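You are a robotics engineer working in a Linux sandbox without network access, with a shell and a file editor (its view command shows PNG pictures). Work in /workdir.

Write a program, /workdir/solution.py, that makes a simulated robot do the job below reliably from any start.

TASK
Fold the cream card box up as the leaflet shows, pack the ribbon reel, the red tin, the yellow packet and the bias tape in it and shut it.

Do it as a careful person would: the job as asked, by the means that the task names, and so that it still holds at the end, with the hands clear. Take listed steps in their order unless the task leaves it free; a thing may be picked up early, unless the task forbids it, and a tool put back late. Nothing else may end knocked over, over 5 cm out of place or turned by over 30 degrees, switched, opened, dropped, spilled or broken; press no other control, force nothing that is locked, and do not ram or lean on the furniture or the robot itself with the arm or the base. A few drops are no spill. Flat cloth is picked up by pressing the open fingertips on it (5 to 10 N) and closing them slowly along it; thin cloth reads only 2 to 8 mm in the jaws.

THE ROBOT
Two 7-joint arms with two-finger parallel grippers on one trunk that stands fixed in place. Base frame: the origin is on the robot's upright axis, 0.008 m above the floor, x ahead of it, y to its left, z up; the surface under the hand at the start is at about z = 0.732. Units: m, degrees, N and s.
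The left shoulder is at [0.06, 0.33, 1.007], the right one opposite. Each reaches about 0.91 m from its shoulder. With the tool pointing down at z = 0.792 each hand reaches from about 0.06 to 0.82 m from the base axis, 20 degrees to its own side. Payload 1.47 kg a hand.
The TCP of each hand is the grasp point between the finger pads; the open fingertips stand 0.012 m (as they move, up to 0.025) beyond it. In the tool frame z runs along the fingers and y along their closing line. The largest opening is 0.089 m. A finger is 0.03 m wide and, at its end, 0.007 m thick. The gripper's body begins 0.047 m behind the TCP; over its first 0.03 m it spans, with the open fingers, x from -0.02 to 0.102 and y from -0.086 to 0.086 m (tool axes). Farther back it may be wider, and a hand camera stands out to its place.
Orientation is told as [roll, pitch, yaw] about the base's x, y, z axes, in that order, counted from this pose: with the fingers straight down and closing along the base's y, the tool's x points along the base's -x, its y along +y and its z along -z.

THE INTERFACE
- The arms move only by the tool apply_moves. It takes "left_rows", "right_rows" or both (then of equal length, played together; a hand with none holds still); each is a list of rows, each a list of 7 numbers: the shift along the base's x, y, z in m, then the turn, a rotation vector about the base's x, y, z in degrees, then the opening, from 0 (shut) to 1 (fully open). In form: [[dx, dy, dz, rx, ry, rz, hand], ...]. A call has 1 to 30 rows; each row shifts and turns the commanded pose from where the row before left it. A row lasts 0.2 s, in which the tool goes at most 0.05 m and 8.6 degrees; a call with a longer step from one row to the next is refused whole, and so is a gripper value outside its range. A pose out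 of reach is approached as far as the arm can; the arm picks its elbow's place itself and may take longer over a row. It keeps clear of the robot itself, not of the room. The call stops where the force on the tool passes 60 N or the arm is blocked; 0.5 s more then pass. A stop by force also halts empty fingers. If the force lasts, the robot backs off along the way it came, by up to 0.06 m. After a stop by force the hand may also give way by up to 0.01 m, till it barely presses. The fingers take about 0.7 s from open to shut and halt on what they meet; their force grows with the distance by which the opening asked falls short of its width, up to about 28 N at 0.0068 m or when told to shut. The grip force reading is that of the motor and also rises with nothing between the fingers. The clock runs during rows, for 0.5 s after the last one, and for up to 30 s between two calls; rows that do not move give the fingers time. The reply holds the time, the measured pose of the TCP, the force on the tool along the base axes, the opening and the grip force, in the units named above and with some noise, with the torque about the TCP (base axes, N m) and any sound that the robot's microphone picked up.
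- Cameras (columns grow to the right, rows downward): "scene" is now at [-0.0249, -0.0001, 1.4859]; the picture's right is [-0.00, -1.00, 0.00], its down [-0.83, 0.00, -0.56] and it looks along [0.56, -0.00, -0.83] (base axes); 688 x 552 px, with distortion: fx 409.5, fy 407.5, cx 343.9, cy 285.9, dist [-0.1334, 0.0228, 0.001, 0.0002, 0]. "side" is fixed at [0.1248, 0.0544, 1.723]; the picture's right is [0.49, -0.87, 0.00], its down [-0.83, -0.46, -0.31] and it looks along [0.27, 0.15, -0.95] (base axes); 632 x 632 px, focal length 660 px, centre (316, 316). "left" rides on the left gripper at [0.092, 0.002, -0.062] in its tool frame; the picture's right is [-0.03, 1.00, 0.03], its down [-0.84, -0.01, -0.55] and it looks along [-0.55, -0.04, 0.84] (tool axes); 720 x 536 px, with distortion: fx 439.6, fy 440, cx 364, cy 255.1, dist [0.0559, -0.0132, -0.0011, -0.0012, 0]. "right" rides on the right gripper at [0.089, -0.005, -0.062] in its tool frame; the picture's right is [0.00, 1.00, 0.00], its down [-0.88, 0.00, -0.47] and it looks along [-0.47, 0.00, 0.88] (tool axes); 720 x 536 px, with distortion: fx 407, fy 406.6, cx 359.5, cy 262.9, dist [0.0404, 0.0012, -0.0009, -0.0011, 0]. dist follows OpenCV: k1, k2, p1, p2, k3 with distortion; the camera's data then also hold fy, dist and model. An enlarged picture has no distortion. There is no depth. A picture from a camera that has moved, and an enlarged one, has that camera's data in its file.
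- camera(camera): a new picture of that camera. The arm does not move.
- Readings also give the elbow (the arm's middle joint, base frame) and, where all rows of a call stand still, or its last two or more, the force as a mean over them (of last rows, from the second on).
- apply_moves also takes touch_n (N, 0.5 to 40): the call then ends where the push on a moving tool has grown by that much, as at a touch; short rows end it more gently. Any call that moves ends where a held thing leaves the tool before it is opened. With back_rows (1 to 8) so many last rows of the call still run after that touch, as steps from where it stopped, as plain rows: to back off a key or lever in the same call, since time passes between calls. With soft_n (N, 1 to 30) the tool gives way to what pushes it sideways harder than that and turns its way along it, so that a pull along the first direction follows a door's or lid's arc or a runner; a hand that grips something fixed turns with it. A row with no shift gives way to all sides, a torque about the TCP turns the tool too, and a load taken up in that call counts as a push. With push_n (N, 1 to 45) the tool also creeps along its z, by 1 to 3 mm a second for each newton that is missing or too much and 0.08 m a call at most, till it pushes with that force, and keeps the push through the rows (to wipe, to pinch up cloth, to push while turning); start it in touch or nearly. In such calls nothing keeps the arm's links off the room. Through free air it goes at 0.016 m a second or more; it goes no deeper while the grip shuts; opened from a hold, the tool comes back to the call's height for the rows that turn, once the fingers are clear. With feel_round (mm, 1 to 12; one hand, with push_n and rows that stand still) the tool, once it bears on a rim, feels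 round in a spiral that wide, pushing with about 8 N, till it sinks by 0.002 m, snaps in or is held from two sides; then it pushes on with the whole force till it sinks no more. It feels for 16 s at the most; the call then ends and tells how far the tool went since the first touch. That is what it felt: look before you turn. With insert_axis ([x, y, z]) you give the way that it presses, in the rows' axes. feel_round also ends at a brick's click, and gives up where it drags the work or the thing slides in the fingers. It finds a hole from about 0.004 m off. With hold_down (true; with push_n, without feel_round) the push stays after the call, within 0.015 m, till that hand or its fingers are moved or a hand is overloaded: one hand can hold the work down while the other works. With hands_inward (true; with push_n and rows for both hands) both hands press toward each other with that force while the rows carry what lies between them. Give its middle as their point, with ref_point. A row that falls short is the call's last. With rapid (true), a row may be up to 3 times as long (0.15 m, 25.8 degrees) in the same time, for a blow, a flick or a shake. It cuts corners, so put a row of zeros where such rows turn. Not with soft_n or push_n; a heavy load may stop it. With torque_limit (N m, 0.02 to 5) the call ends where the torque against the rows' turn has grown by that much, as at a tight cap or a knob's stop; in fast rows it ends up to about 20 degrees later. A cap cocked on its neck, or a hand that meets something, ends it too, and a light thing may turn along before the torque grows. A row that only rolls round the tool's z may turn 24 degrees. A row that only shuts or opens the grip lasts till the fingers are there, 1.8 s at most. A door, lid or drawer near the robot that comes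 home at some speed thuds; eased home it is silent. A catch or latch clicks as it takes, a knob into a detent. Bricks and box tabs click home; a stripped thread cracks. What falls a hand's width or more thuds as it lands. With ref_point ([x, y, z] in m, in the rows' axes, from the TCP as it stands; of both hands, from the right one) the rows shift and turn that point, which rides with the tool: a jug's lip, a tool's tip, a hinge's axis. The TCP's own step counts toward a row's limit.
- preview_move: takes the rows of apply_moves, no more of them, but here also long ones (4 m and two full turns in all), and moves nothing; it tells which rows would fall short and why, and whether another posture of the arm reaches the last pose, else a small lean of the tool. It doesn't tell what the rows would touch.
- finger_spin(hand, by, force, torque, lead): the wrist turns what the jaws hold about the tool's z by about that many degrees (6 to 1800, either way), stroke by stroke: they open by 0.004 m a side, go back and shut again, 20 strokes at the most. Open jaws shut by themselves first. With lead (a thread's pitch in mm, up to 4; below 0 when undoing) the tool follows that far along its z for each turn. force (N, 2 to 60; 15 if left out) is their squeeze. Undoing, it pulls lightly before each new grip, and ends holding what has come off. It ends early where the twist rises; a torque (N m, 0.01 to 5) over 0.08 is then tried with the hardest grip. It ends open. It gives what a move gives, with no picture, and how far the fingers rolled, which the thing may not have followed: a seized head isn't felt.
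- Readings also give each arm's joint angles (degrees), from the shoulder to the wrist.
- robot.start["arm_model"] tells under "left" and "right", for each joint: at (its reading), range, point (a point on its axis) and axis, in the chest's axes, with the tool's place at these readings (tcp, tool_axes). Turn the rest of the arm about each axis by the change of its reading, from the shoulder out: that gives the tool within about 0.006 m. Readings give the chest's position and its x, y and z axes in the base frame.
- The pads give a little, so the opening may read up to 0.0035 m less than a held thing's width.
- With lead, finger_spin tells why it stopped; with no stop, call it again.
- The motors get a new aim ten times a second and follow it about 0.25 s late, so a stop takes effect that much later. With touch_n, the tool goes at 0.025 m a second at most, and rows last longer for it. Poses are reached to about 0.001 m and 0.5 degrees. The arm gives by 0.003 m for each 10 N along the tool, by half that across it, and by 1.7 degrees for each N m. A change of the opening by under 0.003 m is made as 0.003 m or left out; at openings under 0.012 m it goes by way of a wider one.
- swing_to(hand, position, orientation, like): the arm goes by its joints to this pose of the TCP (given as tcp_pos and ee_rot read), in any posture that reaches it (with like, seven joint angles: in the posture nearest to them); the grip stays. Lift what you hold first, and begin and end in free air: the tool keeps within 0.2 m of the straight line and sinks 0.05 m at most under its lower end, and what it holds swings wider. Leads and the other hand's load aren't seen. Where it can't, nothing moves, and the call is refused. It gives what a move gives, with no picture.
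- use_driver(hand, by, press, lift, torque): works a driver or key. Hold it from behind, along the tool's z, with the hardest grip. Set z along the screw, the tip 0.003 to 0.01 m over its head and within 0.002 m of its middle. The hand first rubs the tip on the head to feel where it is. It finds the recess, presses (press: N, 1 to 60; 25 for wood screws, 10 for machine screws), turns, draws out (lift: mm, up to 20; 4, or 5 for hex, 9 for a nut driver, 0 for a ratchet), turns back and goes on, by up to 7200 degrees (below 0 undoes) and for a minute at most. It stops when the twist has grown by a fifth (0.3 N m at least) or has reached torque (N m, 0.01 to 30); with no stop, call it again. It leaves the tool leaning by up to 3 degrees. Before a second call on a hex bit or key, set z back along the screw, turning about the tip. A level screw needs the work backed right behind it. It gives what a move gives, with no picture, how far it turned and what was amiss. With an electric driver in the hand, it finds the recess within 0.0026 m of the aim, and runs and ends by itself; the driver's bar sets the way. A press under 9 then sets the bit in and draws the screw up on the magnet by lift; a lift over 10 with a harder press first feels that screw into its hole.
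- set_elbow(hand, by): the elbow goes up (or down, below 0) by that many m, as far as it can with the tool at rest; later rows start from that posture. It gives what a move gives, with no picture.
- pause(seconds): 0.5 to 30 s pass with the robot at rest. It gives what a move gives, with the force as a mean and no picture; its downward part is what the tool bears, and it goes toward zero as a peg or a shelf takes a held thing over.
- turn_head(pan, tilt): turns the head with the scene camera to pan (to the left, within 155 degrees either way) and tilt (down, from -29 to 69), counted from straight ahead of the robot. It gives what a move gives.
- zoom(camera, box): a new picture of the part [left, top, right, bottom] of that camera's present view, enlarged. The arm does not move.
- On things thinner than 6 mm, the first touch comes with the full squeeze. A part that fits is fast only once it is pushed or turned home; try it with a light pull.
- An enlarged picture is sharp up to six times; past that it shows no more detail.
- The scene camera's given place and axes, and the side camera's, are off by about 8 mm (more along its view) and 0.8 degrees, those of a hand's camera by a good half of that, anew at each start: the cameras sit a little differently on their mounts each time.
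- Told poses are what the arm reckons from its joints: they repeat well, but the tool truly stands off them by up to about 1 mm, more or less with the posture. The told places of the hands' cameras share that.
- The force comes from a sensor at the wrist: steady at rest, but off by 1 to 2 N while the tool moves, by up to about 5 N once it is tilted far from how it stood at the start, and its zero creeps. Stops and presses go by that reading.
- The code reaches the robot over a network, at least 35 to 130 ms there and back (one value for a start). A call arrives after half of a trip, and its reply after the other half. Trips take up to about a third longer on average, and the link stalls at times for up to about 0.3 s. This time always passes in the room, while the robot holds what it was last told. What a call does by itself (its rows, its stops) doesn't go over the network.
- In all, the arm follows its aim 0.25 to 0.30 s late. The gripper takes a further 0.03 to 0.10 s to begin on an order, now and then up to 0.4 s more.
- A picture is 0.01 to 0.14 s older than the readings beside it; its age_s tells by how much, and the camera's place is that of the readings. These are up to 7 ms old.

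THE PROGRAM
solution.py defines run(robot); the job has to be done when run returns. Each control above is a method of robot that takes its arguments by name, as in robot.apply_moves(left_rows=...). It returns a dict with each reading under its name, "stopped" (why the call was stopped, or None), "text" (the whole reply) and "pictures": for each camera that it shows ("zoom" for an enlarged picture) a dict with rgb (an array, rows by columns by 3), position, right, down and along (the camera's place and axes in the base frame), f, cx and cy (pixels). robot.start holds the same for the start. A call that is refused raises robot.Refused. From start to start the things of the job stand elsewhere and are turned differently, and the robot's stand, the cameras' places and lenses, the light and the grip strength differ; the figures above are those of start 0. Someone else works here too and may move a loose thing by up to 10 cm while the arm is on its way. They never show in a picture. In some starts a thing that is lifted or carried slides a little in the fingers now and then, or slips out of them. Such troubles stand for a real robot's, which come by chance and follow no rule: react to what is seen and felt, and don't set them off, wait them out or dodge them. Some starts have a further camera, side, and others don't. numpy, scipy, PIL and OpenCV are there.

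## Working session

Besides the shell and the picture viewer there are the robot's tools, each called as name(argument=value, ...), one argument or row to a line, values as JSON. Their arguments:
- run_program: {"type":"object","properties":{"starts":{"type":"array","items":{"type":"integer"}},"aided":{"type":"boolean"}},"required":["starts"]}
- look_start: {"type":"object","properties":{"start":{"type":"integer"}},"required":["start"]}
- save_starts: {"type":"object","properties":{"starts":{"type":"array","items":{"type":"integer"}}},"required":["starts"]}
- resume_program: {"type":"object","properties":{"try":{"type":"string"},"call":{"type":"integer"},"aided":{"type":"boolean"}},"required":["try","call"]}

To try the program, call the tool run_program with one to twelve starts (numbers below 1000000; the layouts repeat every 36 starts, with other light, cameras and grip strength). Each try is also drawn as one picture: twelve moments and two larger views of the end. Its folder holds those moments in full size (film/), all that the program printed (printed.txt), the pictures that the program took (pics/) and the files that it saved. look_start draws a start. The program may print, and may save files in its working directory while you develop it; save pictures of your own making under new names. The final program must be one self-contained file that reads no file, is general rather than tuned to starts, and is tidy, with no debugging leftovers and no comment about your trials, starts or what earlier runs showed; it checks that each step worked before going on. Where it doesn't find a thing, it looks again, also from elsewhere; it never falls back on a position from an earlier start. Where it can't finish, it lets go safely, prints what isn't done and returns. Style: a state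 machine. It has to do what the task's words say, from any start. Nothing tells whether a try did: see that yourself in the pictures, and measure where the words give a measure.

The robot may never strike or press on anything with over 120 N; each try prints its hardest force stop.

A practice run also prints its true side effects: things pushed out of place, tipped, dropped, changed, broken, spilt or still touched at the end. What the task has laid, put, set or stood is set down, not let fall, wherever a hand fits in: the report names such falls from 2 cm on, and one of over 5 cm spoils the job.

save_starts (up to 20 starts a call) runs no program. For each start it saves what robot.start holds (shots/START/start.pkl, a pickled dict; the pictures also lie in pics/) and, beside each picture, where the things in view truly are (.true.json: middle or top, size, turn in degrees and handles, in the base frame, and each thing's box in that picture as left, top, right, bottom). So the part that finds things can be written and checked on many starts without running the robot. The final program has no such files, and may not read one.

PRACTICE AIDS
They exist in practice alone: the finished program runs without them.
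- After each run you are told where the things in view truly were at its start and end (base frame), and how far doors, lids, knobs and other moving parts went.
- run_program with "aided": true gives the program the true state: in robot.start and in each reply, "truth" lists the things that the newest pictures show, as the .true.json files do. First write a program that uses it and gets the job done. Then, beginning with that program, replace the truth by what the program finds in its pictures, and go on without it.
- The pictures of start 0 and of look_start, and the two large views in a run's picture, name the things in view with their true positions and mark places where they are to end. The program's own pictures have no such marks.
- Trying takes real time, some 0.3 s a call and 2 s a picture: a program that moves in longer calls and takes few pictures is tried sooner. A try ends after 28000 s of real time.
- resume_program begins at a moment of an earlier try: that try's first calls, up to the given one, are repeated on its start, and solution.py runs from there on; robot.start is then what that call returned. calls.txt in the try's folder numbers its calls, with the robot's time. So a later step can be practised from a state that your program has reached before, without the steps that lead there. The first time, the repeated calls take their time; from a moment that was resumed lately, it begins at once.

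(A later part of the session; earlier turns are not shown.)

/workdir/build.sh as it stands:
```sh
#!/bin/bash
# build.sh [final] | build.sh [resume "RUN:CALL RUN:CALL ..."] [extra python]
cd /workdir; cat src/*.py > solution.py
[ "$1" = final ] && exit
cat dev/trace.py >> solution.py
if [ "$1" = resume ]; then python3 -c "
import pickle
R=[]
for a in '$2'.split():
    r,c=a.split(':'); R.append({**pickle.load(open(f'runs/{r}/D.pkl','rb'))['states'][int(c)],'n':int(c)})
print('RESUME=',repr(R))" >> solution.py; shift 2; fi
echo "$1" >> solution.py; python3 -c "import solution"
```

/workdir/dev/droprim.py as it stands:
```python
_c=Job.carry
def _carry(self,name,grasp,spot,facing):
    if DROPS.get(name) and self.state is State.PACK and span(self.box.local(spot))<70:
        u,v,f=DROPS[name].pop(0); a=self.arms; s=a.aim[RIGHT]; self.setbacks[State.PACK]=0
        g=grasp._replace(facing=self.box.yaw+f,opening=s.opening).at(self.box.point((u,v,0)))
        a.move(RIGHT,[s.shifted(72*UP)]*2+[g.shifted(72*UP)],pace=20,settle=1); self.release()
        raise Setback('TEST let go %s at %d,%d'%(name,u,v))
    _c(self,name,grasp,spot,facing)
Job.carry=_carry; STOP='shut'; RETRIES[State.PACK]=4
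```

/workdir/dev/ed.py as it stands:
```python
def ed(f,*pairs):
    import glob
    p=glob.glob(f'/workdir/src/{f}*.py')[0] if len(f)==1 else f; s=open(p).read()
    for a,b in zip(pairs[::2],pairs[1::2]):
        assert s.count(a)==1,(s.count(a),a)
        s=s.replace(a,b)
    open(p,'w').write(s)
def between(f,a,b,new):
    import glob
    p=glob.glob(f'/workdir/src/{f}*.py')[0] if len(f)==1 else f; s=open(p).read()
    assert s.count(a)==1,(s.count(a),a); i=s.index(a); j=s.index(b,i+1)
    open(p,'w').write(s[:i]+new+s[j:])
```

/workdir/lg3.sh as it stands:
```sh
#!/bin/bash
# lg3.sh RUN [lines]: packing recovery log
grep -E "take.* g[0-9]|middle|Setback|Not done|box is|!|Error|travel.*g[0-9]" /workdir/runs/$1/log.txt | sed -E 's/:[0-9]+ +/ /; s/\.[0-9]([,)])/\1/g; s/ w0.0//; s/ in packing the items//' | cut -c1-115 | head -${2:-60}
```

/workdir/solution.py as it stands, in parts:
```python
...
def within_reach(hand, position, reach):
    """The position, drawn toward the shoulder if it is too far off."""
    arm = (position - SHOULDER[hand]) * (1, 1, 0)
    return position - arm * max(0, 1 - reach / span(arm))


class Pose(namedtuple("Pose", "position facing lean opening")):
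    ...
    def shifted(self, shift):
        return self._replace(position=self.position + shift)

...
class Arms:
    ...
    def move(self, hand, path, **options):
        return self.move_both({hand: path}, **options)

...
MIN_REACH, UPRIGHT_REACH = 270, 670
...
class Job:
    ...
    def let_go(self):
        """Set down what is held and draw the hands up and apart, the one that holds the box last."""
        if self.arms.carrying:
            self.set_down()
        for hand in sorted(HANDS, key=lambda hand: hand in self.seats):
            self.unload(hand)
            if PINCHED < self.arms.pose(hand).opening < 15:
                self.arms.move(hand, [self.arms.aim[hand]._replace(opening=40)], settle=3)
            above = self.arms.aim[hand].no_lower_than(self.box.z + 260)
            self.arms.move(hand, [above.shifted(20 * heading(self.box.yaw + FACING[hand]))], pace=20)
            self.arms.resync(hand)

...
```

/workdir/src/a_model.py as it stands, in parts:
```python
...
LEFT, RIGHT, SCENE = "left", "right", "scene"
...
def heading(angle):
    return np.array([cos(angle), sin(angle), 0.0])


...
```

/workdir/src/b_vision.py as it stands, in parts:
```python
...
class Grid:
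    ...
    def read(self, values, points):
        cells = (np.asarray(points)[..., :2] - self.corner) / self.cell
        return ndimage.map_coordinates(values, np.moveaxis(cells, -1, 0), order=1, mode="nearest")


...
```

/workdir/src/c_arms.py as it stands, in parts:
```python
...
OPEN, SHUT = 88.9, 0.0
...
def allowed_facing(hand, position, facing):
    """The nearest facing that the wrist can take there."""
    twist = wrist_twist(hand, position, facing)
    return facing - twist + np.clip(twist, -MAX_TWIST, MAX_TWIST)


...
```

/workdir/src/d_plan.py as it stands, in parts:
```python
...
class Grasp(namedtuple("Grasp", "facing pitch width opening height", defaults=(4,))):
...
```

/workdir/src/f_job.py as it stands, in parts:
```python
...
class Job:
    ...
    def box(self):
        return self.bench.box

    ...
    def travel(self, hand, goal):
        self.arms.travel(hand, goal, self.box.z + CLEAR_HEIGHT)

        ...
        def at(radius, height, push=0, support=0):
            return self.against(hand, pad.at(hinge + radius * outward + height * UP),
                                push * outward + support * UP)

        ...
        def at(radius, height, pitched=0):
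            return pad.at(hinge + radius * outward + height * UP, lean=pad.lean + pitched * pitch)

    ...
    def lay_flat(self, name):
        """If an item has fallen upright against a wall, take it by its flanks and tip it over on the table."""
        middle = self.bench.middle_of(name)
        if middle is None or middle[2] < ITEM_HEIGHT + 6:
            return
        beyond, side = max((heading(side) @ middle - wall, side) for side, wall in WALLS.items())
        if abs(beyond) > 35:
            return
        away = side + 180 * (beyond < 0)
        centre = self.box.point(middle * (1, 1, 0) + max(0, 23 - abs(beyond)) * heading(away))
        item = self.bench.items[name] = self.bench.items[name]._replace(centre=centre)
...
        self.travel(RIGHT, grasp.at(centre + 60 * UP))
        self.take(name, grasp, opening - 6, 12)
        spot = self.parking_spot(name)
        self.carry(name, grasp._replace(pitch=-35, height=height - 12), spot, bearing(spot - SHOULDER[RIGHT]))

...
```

run_program(
  starts=[1111,1118],
  aided=true,
)

```text
start 1111: the program ran to its end; ended at 894 s after 470 calls; force stops 0; side effects: yellow packet was let fall 4 cm into its place; picture: runs/163_start1111/film.png
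truly, at the start (base frame, m): cream card box middle [0.474, 0.109, 0.739], turned 11.0 degrees; ribbon reel middle [0.457, -0.121, 0.748], turned 83.0 degrees; cream card box inside top [0.474, 0.111, 0.741], turned 11.0 degrees; red tin middle [0.577, -0.229, 0.747], turned -110.0 degrees; yellow packet middle [0.48, -0.236, 0.747], turned -163.0 degrees; bias tape middle [0.345, -0.244, 0.747], turned -7.0 degrees; cream card box left side middle [0.363, 0.087, 0.739], turned to -0.0 degrees (shut 90.0, open 0.0); cream card box back wall middle [0.453, 0.215, 0.739], turned to -0.0 degrees (shut 90.0, open 0.0); cream card box front wall middle [0.496, 0.003, 0.739], turned to -0.0 degrees (shut 90.0, open 0.0); cream card box left back ear middle [0.342, 0.192, 0.739], turned to 0.0 degrees (shut 90.0, open 0.0); cream card box right side middle [0.585, 0.132, 0.739], turned to -0.0 degrees (shut 90.0, open 0.0); cream card box left front ear middle [0.385, -0.018, 0.739], turned to -0.0 degrees (shut 90.0, open 0.0); cream card box wall top middle [0.501, -0.026, 0.739], turned to -0.0 degrees (shut 90.0, open 0.0); cream card box right back ear middle [0.564, 0.237, 0.739], turned to 0.0 degrees (shut 90.0, open 0.0); cream card box inner wall middle [0.507, -0.055, 0.739], turned to -0.0 degrees (shut 90.0, open 0.0); cream card box right front ear middle [0.606, 0.026, 0.739], turned to -0.0 degrees (shut 90.0, open 0.0)
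truly, at the end (base frame, m): cream card box middle [0.442, 0.041, 0.739], turned 5.0 degrees; ribbon reel middle [0.466, 0.074, 0.751], turned 59.0 degrees; cream card box inside top [0.442, 0.042, 0.741], turned 5.0 degrees; red tin middle [0.408, 0.072, 0.75], turned -149.0 degrees; yellow packet middle [0.511, 0.015, 0.767], turned 95.0 degrees; bias tape middle [0.345, -0.244, 0.747], turned -7.0 degrees; cream card box wall top middle [0.45, -0.038, 0.793], turned to 81.4 degrees (shut 90.0, open 0.0); cream card box right front ear middle [0.506, -0.032, 0.765], turned to 89.6 degrees (shut 90.0, open 0.0); cream card box right side middle [0.528, 0.049, 0.766], turned to 90.5 degrees (shut 90.0, open 0.0); cream card box inner wall middle [0.449, -0.034, 0.767], turned to 97.8 degrees (shut 90.0, open 0.0); cream card box front wall middle [0.45, -0.041, 0.766], turned to 89.5 degrees (shut 90.0, open 0.0); cream card box right lid wing middle [0.509, 0.201, 0.85], turned to 93.1 degrees (shut 90.0, open 0.0); cream card box left front ear middle [0.392, -0.043, 0.766], turned to 89.6 degrees (shut 90.0, open 0.0); cream card box right back ear middle [0.492, 0.123, 0.765], turned to 92.3 degrees (shut 90.0, open 0.0); cream card box lid flap middle [0.423, 0.248, 0.918], turned to 48.0 degrees (shut 90.0, open 0.0); cream card box left side middle [0.356, 0.033, 0.766], turned to 89.2 degrees (shut 90.0, open 0.0)
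truly, parts that move: cream card box left side turns from 90 (shut) to 0 (open) degrees: -0 at the start, -0 to 149.3 on the way, 89.2 at the end; cream card box back wall turns from 90 (shut) to 0 (open) degrees: -0 at the start, -0.1 to 40.7 on the way, 39.7 at the end; cream card box front wall turns from 90 (shut) to 0 (open) degrees: -0 at the start, -0 to 90.7 on the way, 89.5 at the end; cream card box left back ear turns from 90 (shut) to 0 (open) degrees: 0 at the start, -38.4 to 172 on the way, 91.1 at the end; cream card box right side turns from 90 (shut) to 0 (open) degrees: -0 at the start, -0 to 149.8 on the way, 90.5 at the end; cream card box left front ear turns from 90 (shut) to 0 (open) degrees: -0 at the start, -38.5 to 172 on the way, 89.6 at the end; cream card box wall top turns from 90 (shut) to 0 (open) degrees: -0 at the start, -0 to 84.6 on the way, 81.4 at the end; cream card box right back ear turns from 90 (shut) to 0 (open) degrees: 0 at the start, -39.8 to 172 on the way, 92.3 at the end

start 1118: the program ran to its end; ended at 1057 s after 585 calls; force stops 0; side effects: none; picture: runs/163_start1118/film.png
truly, at the start (base frame, m): cream card box middle [0.477, 0.15, 0.741], turned -21.0 degrees; ribbon reel middle [0.411, -0.101, 0.75], turned -56.0 degrees; cream card box inside top [0.478, 0.152, 0.743], turned -21.0 degrees; red tin middle [0.637, -0.136, 0.749], turned -115.0 degrees; yellow packet middle [0.664, -0.063, 0.748], turned -173.0 degrees; bias tape middle [0.553, -0.077, 0.749], turned -84.0 degrees; cream card box left side middle [0.371, 0.19, 0.741], turned to -0.0 degrees (shut 90.0, open 0.0); cream card box left back ear middle [0.409, 0.291, 0.741], turned to 0.0 degrees (shut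 90.0, open 0.0); cream card box back wall middle [0.515, 0.251, 0.741], turned to -0.0 degrees (shut 90.0, open 0.0); cream card box left front ear middle [0.333, 0.09, 0.741], turned to -0.0 degrees (shut 90.0, open 0.0); cream card box front wall middle [0.439, 0.049, 0.741], turned to -0.0 degrees (shut 90.0, open 0.0); cream card box wall top middle [0.428, 0.021, 0.741], turned to -0.0 degrees (shut 90.0, open 0.0); cream card box right front ear middle [0.545, 0.009, 0.741], turned to -0.0 degrees (shut 90.0, open 0.0); cream card box right side middle [0.583, 0.11, 0.741], turned to -0.0 degrees (shut 90.0, open 0.0); cream card box inner wall middle [0.418, -0.007, 0.741], turned to -0.0 degrees (shut 90.0, open 0.0); cream card box right back ear middle [0.621, 0.211, 0.741], turned to 0.0 degrees (shut 90.0, open 0.0)
truly, at the end (base frame, m): cream card box middle [0.416, 0.058, 0.741], turned 0.0 degrees; ribbon reel middle [0.445, 0.088, 0.753], turned -87.0 degrees; cream card box inside top [0.416, 0.059, 0.743], turned 0.0 degrees; red tin middle [0.384, 0.093, 0.752], turned -105.0 degrees; yellow packet middle [0.448, 0.03, 0.751], turned 90.0 degrees; bias tape middle [0.38, 0.032, 0.752], turned 90.0 degrees; cream card box wall top middle [0.415, -0.021, 0.795], turned to 83.0 degrees (shut 90.0, open 0.0); cream card box inner wall middle [0.415, -0.017, 0.769], turned to 96.2 degrees (shut 90.0, open 0.0); cream card box front wall middle [0.415, -0.024, 0.768], turned to 89.5 degrees (shut 90.0, open 0.0); cream card box left front ear middle [0.358, -0.021, 0.768], turned to 89.6 degrees (shut 90.0, open 0.0); cream card box right front ear middle [0.472, -0.021, 0.768], turned to 89.6 degrees (shut 90.0, open 0.0); cream card box left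 side middle [0.329, 0.058, 0.768], turned to 90.0 degrees (shut 90.0, open 0.0); cream card box right side middle [0.502, 0.057, 0.768], turned to 90.0 degrees (shut 90.0, open 0.0); cream card box left back ear middle [0.358, 0.132, 0.768], turned to 98.4 degrees (shut 90.0, open 0.0); cream card box right back ear middle [0.473, 0.135, 0.768], turned to 91.4 degrees (shut 90.0, open 0.0); cream card box back wall middle [0.416, 0.16, 0.758], turned to 38.9 degrees (shut 90.0, open 0.0)
truly, parts that move: cream card box left side turns from 90 (shut) to 0 (open) degrees: -0 at the start, -0 to 147.3 on the way, 90 at the end; cream card box left back ear turns from 90 (shut) to 0 (open) degrees: 0 at the start, -29.7 to 172 on the way, 98.4 at the end; cream card box back wall turns from 90 (shut) to 0 (open) degrees: -0 at the start, -0.1 to 40.3 on the way, 38.9 at the end; cream card box left front ear turns from 90 (shut) to 0 (open) degrees: -0 at the start, -29.8 to 172 on the way, 89.6 at the end; cream card box front wall turns from 90 (shut) to 0 (open) degrees: -0 at the start, -0 to 90.6 on the way, 89.5 at the end; cream card box wall top turns from 90 (shut) to 0 (open) degrees: -0 at the start, -0 to 86.4 on the way, 83 at the end; cream card box right front ear turns from 90 (shut) to 0 (open) degrees: -0 at the start, -38 to 172 on the way, 89.6 at the end; cream card box right side turns from 90 (shut) to 0 (open) degrees: -0 at the start, -0 to 149.3 on the way, 90 at the end
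```

```bash
cd /workdir && for r in $(ls runs | tail -2); do echo $r; ./lg3.sh $r 200 | sed -n '/TEST/,$p' | grep -v " take .*g[0-9.]*$" | sed -E 's/ F\([^)]*\)//' | cut -c1-80 | head -45; done
```

```text
163_start1111
Setback: TEST let go red tin at -20,-69.
  # middle red tin -23,-31,16 true ('-21,-32,12', 180)
Setback: TEST let go red tin at 0,-87.
  # middle red tin -2,-209,13 true ('1,-209,9', 0)
Setback: TEST let go red tin at -81,-10.
  # middle red tin -45,-10,19 true ('-43,-10,12', 180)
350 carry r(-29,33,15) w43.2 g16.8 !touch
Setback: TEST let go yellow packet at 20,-69.
  # middle yellow packet 16,-25,15 true ('17,-25,12', 180)
Setback: TEST let go yellow packet at 81,-30.
  # middle yellow packet 66,-30,37 true ('68,-31,29', 90)
410 take r(63,-30,49) w63.1 !touch
Setback: the fingers met something beside the yellow packet.
  # middle yellow packet 66,-31,37 true ('68,-31,29', 90)
429 take r(63,-31,49) w63.1 !touch
Setback: the fingers met something beside the yellow packet.
  # middle yellow packet 65,-30,38 true ('68,-30,29', 90)
448 take r(63,-30,48) w62.9 !touch
Setback: the fingers met something beside the yellow packet.
  # middle yellow packet 65,-31,37 true ('68,-31,29', 90)
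468 take r(63,-30,49) w63.1 !touch
Setback: the fingers met something beside the yellow packet.
Not done: packing the items; shutting the lid.
163_start1118
Setback: TEST let go red tin at -20,-69.
  # middle red tin -23,-33,16 true ('-21,-33,12', 180)
Setback: TEST let go red tin at 0,-87.
  # middle red tin -6,-235,16 true ('-1,-235,9', 0)
Setback: TEST let go red tin at -81,-10.
  # middle red tin -42,-10,18 true ('-41,-11,12', 180)
355 carry r(-29,35,16) w45.0 g16.9 box(2,0,0,0) !touch
Setback: TEST let go yellow packet at 20,-69.
  # middle yellow packet 16,-22,23 true ('18,-24,22', 157)
Setback: TEST let go yellow packet at 81,-30.
  # middle yellow packet 175,-40,-50 true ('163,-59,8', 0)
440 carry r(160,-41,3) w58.3 g3.3 !touch
  # middle yellow packet 161,-41,12 true ('162,-42,8', 0)
Setback: TEST let go yellow packet at 0,-87.
  # middle yellow packet -13,-144,12 true ('1,-88,79', 0)
487 carry r(32,-26,6) w37.2 g7.7 box(1,0,0,0) !touch
Setback: TEST let go bias tape at -30,-70.
  # middle bias tape -30,-15,27 true ('-30,-18,22', 163)
Setback: TEST let go bias tape at 0,-86.
  # middle bias tape -2,-152,11 true ('-1,-153,9', 0)
Setback: TEST let go bias tape at -82,-25.
  # middle bias tape -21,-23,13 true ('-21,-25,12', 180)
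581 carry r(-34,-23,7) w32.9 g14.6 box(1,0,0,0) !touch
The box is folded, packed and shut.
```

```bash
cd /workdir; cat > /tmp/e.py <<'EOF'
exec(open('/workdir/dev/ed.py').read())
between('f','        space = 2 * (62','        self.travel(RIGHT, grasp.at(centre + 60','''        space = 2 * (52 - abs(middle @ heading(side + 90))) if beyond < 0 else OPEN
        opening, height = np.clip(space, item.width + 9, item.length + 18), min(middle[2] - 2, 38)
        grasp = Grasp(allowed_facing(RIGHT, centre, self.box.yaw + away), 0, item.width, opening, height)
''')
ed('f','opening - 8, 12)','opening - 6, 12)','pitch=-35, height=12)','pitch=-35, height=height - 12)')
EOF
python3 /tmp/e.py; grep "== pack" runs/163_start1111/log.txt | tail -5; ./build.sh "$(cat dev/droprim.py)
DROPS={PACKET:[(81,-30,0),(81,-10,0),(-81,-25,0),(10,-75,-90)],TAPE:[(-30,-74,-90),(-20,-83,-90),(-84,-25,0),(-88,-25,0)]}"
```

```text
== pack call 371 t 718.1
== pack call 397 t 756.1
== pack call 416 t 791.4
== pack call 435 t 827.4
== pack call 454 t 862.9
```

run_program(
  starts=[1111,1114],
  aided=true,
)

```text
start 1111: the program ran to its end; ended at 1064 s after 571 calls; force stops 0; side effects: none; picture: runs/164_start1111/film.png
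truly, at the start (base frame, m): cream card box middle [0.474, 0.109, 0.739], turned 11.0 degrees; ribbon reel middle [0.457, -0.121, 0.748], turned 83.0 degrees; cream card box inside top [0.474, 0.111, 0.741], turned 11.0 degrees; red tin middle [0.577, -0.229, 0.747], turned -110.0 degrees; yellow packet middle [0.48, -0.236, 0.747], turned -163.0 degrees; bias tape middle [0.345, -0.244, 0.747], turned -7.0 degrees; cream card box left side middle [0.363, 0.087, 0.739], turned to -0.0 degrees (shut 90.0, open 0.0); cream card box back wall middle [0.453, 0.215, 0.739], turned to -0.0 degrees (shut 90.0, open 0.0); cream card box front wall middle [0.496, 0.003, 0.739], turned to -0.0 degrees (shut 90.0, open 0.0); cream card box left back ear middle [0.342, 0.192, 0.739], turned to 0.0 degrees (shut 90.0, open 0.0); cream card box right side middle [0.585, 0.132, 0.739], turned to -0.0 degrees (shut 90.0, open 0.0); cream card box left front ear middle [0.385, -0.018, 0.739], turned to -0.0 degrees (shut 90.0, open 0.0); cream card box wall top middle [0.501, -0.026, 0.739], turned to -0.0 degrees (shut 90.0, open 0.0); cream card box right back ear middle [0.564, 0.237, 0.739], turned to 0.0 degrees (shut 90.0, open 0.0); cream card box inner wall middle [0.507, -0.055, 0.739], turned to -0.0 degrees (shut 90.0, open 0.0); cream card box right front ear middle [0.606, 0.026, 0.739], turned to -0.0 degrees (shut 90.0, open 0.0)
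truly, at the end (base frame, m): cream card box middle [0.442, 0.041, 0.739], turned 5.0 degrees; ribbon reel middle [0.466, 0.077, 0.751], turned 58.0 degrees; cream card box inside top [0.442, 0.043, 0.741], turned 5.0 degrees; red tin middle [0.4, 0.078, 0.75], turned -120.0 degrees; yellow packet middle [0.479, 0.013, 0.75], turned -86.0 degrees; bias tape middle [0.401, 0.015, 0.75], turned -85.0 degrees; cream card box wall top middle [0.449, -0.037, 0.793], turned to 80.6 degrees (shut 90.0, open 0.0); cream card box inner wall middle [0.448, -0.033, 0.767], turned to 98.5 degrees (shut 90.0, open 0.0); cream card box front wall middle [0.449, -0.04, 0.766], turned to 89.5 degrees (shut 90.0, open 0.0); cream card box left front ear middle [0.391, -0.042, 0.766], turned to 89.6 degrees (shut 90.0, open 0.0); cream card box right front ear middle [0.506, -0.032, 0.766], turned to 89.6 degrees (shut 90.0, open 0.0); cream card box left side middle [0.355, 0.034, 0.766], turned to 88.8 degrees (shut 90.0, open 0.0); cream card box right side middle [0.528, 0.049, 0.766], turned to 89.8 degrees (shut 90.0, open 0.0); cream card box left back ear middle [0.378, 0.113, 0.766], turned to 91.6 degrees (shut 90.0, open 0.0); cream card box right back ear middle [0.492, 0.123, 0.766], turned to 91.7 degrees (shut 90.0, open 0.0); cream card box back wall middle [0.433, 0.143, 0.756], turned to 40.3 degrees (shut 90.0, open 0.0)
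truly, parts that move: cream card box left side turns from 90 (shut) to 0 (open) degrees: -0 at the start, -0 to 150 on the way, 88.8 at the end; cream card box back wall turns from 90 (shut) to 0 (open) degrees: -0 at the start, -0.1 to 40.5 on the way, 40.3 at the end; cream card box front wall turns from 90 (shut) to 0 (open) degrees: -0 at the start, -0 to 90.6 on the way, 89.5 at the end; cream card box left back ear turns from 90 (shut) to 0 (open) degrees: 0 at the start, -41.4 to 172 on the way, 91.6 at the end; cream card box right side turns from 90 (shut) to 0 (open) degrees: -0 at the start, -0 to 148.2 on the way, 89.8 at the end; cream card box left front ear turns from 90 (shut) to 0 (open) degrees: -0 at the start, -41.4 to 171.9 on the way, 89.6 at the end; cream card box wall top turns from 90 (shut) to 0 (open) degrees: -0 at the start, -0 to 84.8 on the way, 80.6 at the end; cream card box right back ear turns from 90 (shut) to 0 (open) degrees: 0 at the start, -33.6 to 171.1 on the way, 91.7 at the end

start 1114: the program ran to its end; ended at 725 s after 370 calls; force stops 0; side effects: notion hooks was dropped, not set down; yellow packet was let fall 6 cm into its place; picture: runs/164_start1114/film.png
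truly, at the start (base frame, m): cream card box middle [0.413, 0.151, 0.733], turned 13.0 degrees; ribbon reel middle [0.53, -0.082, 0.742], turned -133.0 degrees; cream card box inside top [0.413, 0.153, 0.734], turned 13.0 degrees; red tin middle [0.357, -0.206, 0.74], turned -50.0 degrees; yellow packet middle [0.478, -0.18, 0.74], turned -26.0 degrees; bias tape middle [0.282, -0.149, 0.741], turned 116.0 degrees; cream card box right side middle [0.523, 0.176, 0.733], turned to -0.0 degrees (shut 90.0, open 0.0); cream card box right back ear middle [0.5, 0.281, 0.733], turned to 0.0 degrees (shut 90.0, open 0.0); cream card box back wall middle [0.389, 0.257, 0.733], turned to -0.0 degrees (shut 90.0, open 0.0); cream card box right front ear middle [0.547, 0.071, 0.733], turned to -0.0 degrees (shut 90.0, open 0.0); leaflet middle [0.745, 0.097, 0.864], turned -90.0 degrees; cream card box right lid wing middle [0.466, 0.383, 0.733], turned to 0.0 degrees (shut 90.0, open 0.0); cream card box front wall middle [0.437, 0.046, 0.733], turned to -0.0 degrees (shut 90.0, open 0.0); cream card box inner wall middle [0.45, -0.012, 0.733], turned to -0.0 degrees (shut 90.0, open 0.0); cream card box wall top middle [0.443, 0.016, 0.733], turned to -0.0 degrees (shut 90.0, open 0.0); cream card box lid middle [0.367, 0.357, 0.733], turned to 0.0 degrees (shut 90.0, open 0.0)
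truly, at the end (base frame, m): cream card box middle [0.462, 0.054, 0.733], turned 15.0 degrees; ribbon reel middle [0.484, 0.093, 0.745], turned -147.0 degrees; cream card box inside top [0.462, 0.055, 0.734], turned 15.0 degrees; red tin middle [0.418, 0.082, 0.743], turned -65.0 degrees; yellow packet middle [0.504, 0.035, 0.743], turned -165.0 degrees; bias tape middle [0.282, -0.149, 0.741], turned 116.0 degrees; cream card box wall top middle [0.483, -0.022, 0.786], turned to 85.7 degrees (shut 90.0, open 0.0); cream card box right front ear middle [0.538, -0.007, 0.76], turned to 89.6 degrees (shut 90.0, open 0.0); cream card box inner wall middle [0.482, -0.018, 0.76], turned to 93.5 degrees (shut 90.0, open 0.0); cream card box front wall middle [0.484, -0.025, 0.759], turned to 89.5 degrees (shut 90.0, open 0.0); cream card box right side middle [0.546, 0.076, 0.759], turned to 89.3 degrees (shut 90.0, open 0.0); cream card box right lid wing middle [0.501, 0.222, 0.844], turned to 91.7 degrees (shut 90.0, open 0.0); cream card box left front ear middle [0.427, -0.037, 0.76], turned to 89.6 degrees (shut 90.0, open 0.0); cream card box right back ear middle [0.498, 0.143, 0.76], turned to 93.1 degrees (shut 90.0, open 0.0); cream card box left side middle [0.379, 0.031, 0.759], turned to 89.5 degrees (shut 90.0, open 0.0); cream card box lid flap middle [0.409, 0.254, 0.913], turned to 47.6 degrees (shut 90.0, open 0.0)
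truly, parts that move: cream card box right side turns from 90 (shut) to 0 (open) degrees: -0 at the start, -0 to 151 on the way, 89.3 at the end; cream card box right back ear turns from 90 (shut) to 0 (open) degrees: 0 at the start, -44.6 to 172 on the way, 93.1 at the end; cream card box back wall turns from 90 (shut) to 0 (open) degrees: -0 at the start, -0.1 to 40.7 on the way, 40.2 at the end; cream card box right front ear turns from 90 (shut) to 0 (open) degrees: -0 at the start, -44.6 to 172 on the way, 89.6 at the end; cream card box right lid wing turns from 90 (shut) to 0 (open) degrees: 0 at the start, 0 to 154.4 on the way, 91.7 at the end; cream card box front wall turns from 90 (shut) to 0 (open) degrees: -0 at the start, -0 to 90.5 on the way, 89.5 at the end; cream card box inner wall turns from 90 (shut) to 0 (open) degrees: -0 at the start, -0 to 117.7 on the way, 93.5 at the end; cream card box wall top turns from 90 (shut) to 0 (open) degrees: -0 at the start, -0 to 87.9 on the way, 85.7 at the end
```

```bash
cd /workdir && for r in $(ls runs | tail -2); do echo $r; ./lg3.sh $r 200 | sed -n '/TEST/,$p' | grep -v " take r([^)]*,[0-9]).*g[0-9.]*$" | sed -E 's/ F\([^)]*\)//' | cut -c1-80 | head -45; done
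```

```text
164_start1111
Setback: TEST let go yellow packet at 81,-30.
  # middle yellow packet 68,-31,38 true ('72,-31,29', 90)
317 take r(63,-30,35) w33.1 g7.2
319 carry r(51,-166,36) w33.1 g7.2 !touch
Setback: TEST let go yellow packet at 81,-10.
  # middle yellow packet 69,-9,36 true ('72,-10,29', 90)
377 take r(63,-9,33) w33.1 g4.6
379 carry r(85,-163,34) w33.1 g4.3 !touch
Setback: TEST let go yellow packet at -81,-25.
  # middle yellow packet -38,-25,18 true ('-37,-24,12', 180)
Setback: TEST let go yellow packet at 10,-75.
  # middle yellow packet 7,-112,13 true ('9,-112,9', 180)
445 carry r(37,-30,7) w33.1 g7.4 !touch
Setback: TEST let go bias tape at -30,-74.
  # middle bias tape -31,-18,15 true ('-29,-17,12', 180)
Setback: TEST let go bias tape at -20,-83.
  # middle bias tape -21,-140,9 true ('-18,-140,9', 0)
Setback: TEST let go bias tape at -84,-25.
  # middle bias tape -134,-39,16 true ('-144,-37,9', 180)
Setback: TEST let go bias tape at -88,-25.
  # middle bias tape -132,-38,17 true ('-145,-36,9', 0)
567 carry r(-40,-26,6) w34.3 g12.1 !touch
The box is folded, packed and shut.
164_start1114
Setback: TEST let go yellow packet at 81,-30.
  # middle yellow packet 36,-28,15 true ('34,-30,12', 180)
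299 take r(33,-27,16) w48.9 !touch
Setback: the fingers met something beside the yellow packet.
  # middle yellow packet 36,-28,16 true ('34,-30,12', 180)
323 take r(34,-27,16) w47.5 !touch
Setback: the fingers met something beside the yellow packet.
  # middle yellow packet 36,-27,15 true ('35,-30,12', 180)
345 take r(36,-27,47) w82.1 box(-0,-0,-0,0) !touch
Setback: the fingers met something beside the yellow packet.
  # middle yellow packet 36,-28,16 true ('34,-30,12', 180)
368 take r(34,-27,16) w47.3 !touch
Setback: the fingers met something beside the yellow packet.
Not done: packing the items; shutting the lid.
```

```bash
cd /workdir && cat > /tmp/e.py <<'EOF'
exec(open('/workdir/dev/ed.py').read())
ed('f','''            self.arms.move(hand, [above.shifted(20 *''','''            above = above._replace(position=within_reach(hand, above.position, UPRIGHT_REACH))
            self.arms.move(hand, [above.shifted(20 *''')
EOF
python3 /tmp/e.py; ./build.sh final; python3 -c "import solution"; python3 -m pyflakes solution.py 2>&1 | head; awk 'length>120' solution.py; cp solution.py bak/final_v6.py; rm -rf bak/src165; cp -r src bak/src165; md5sum solution.py; diff bak/final_v5.py solution.py | grep -c '^[<>]'
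```

```text
python3.13: No module named pyflakes
d6f00ab4f0f54525df788478ae0807f1  solution.py
102
```

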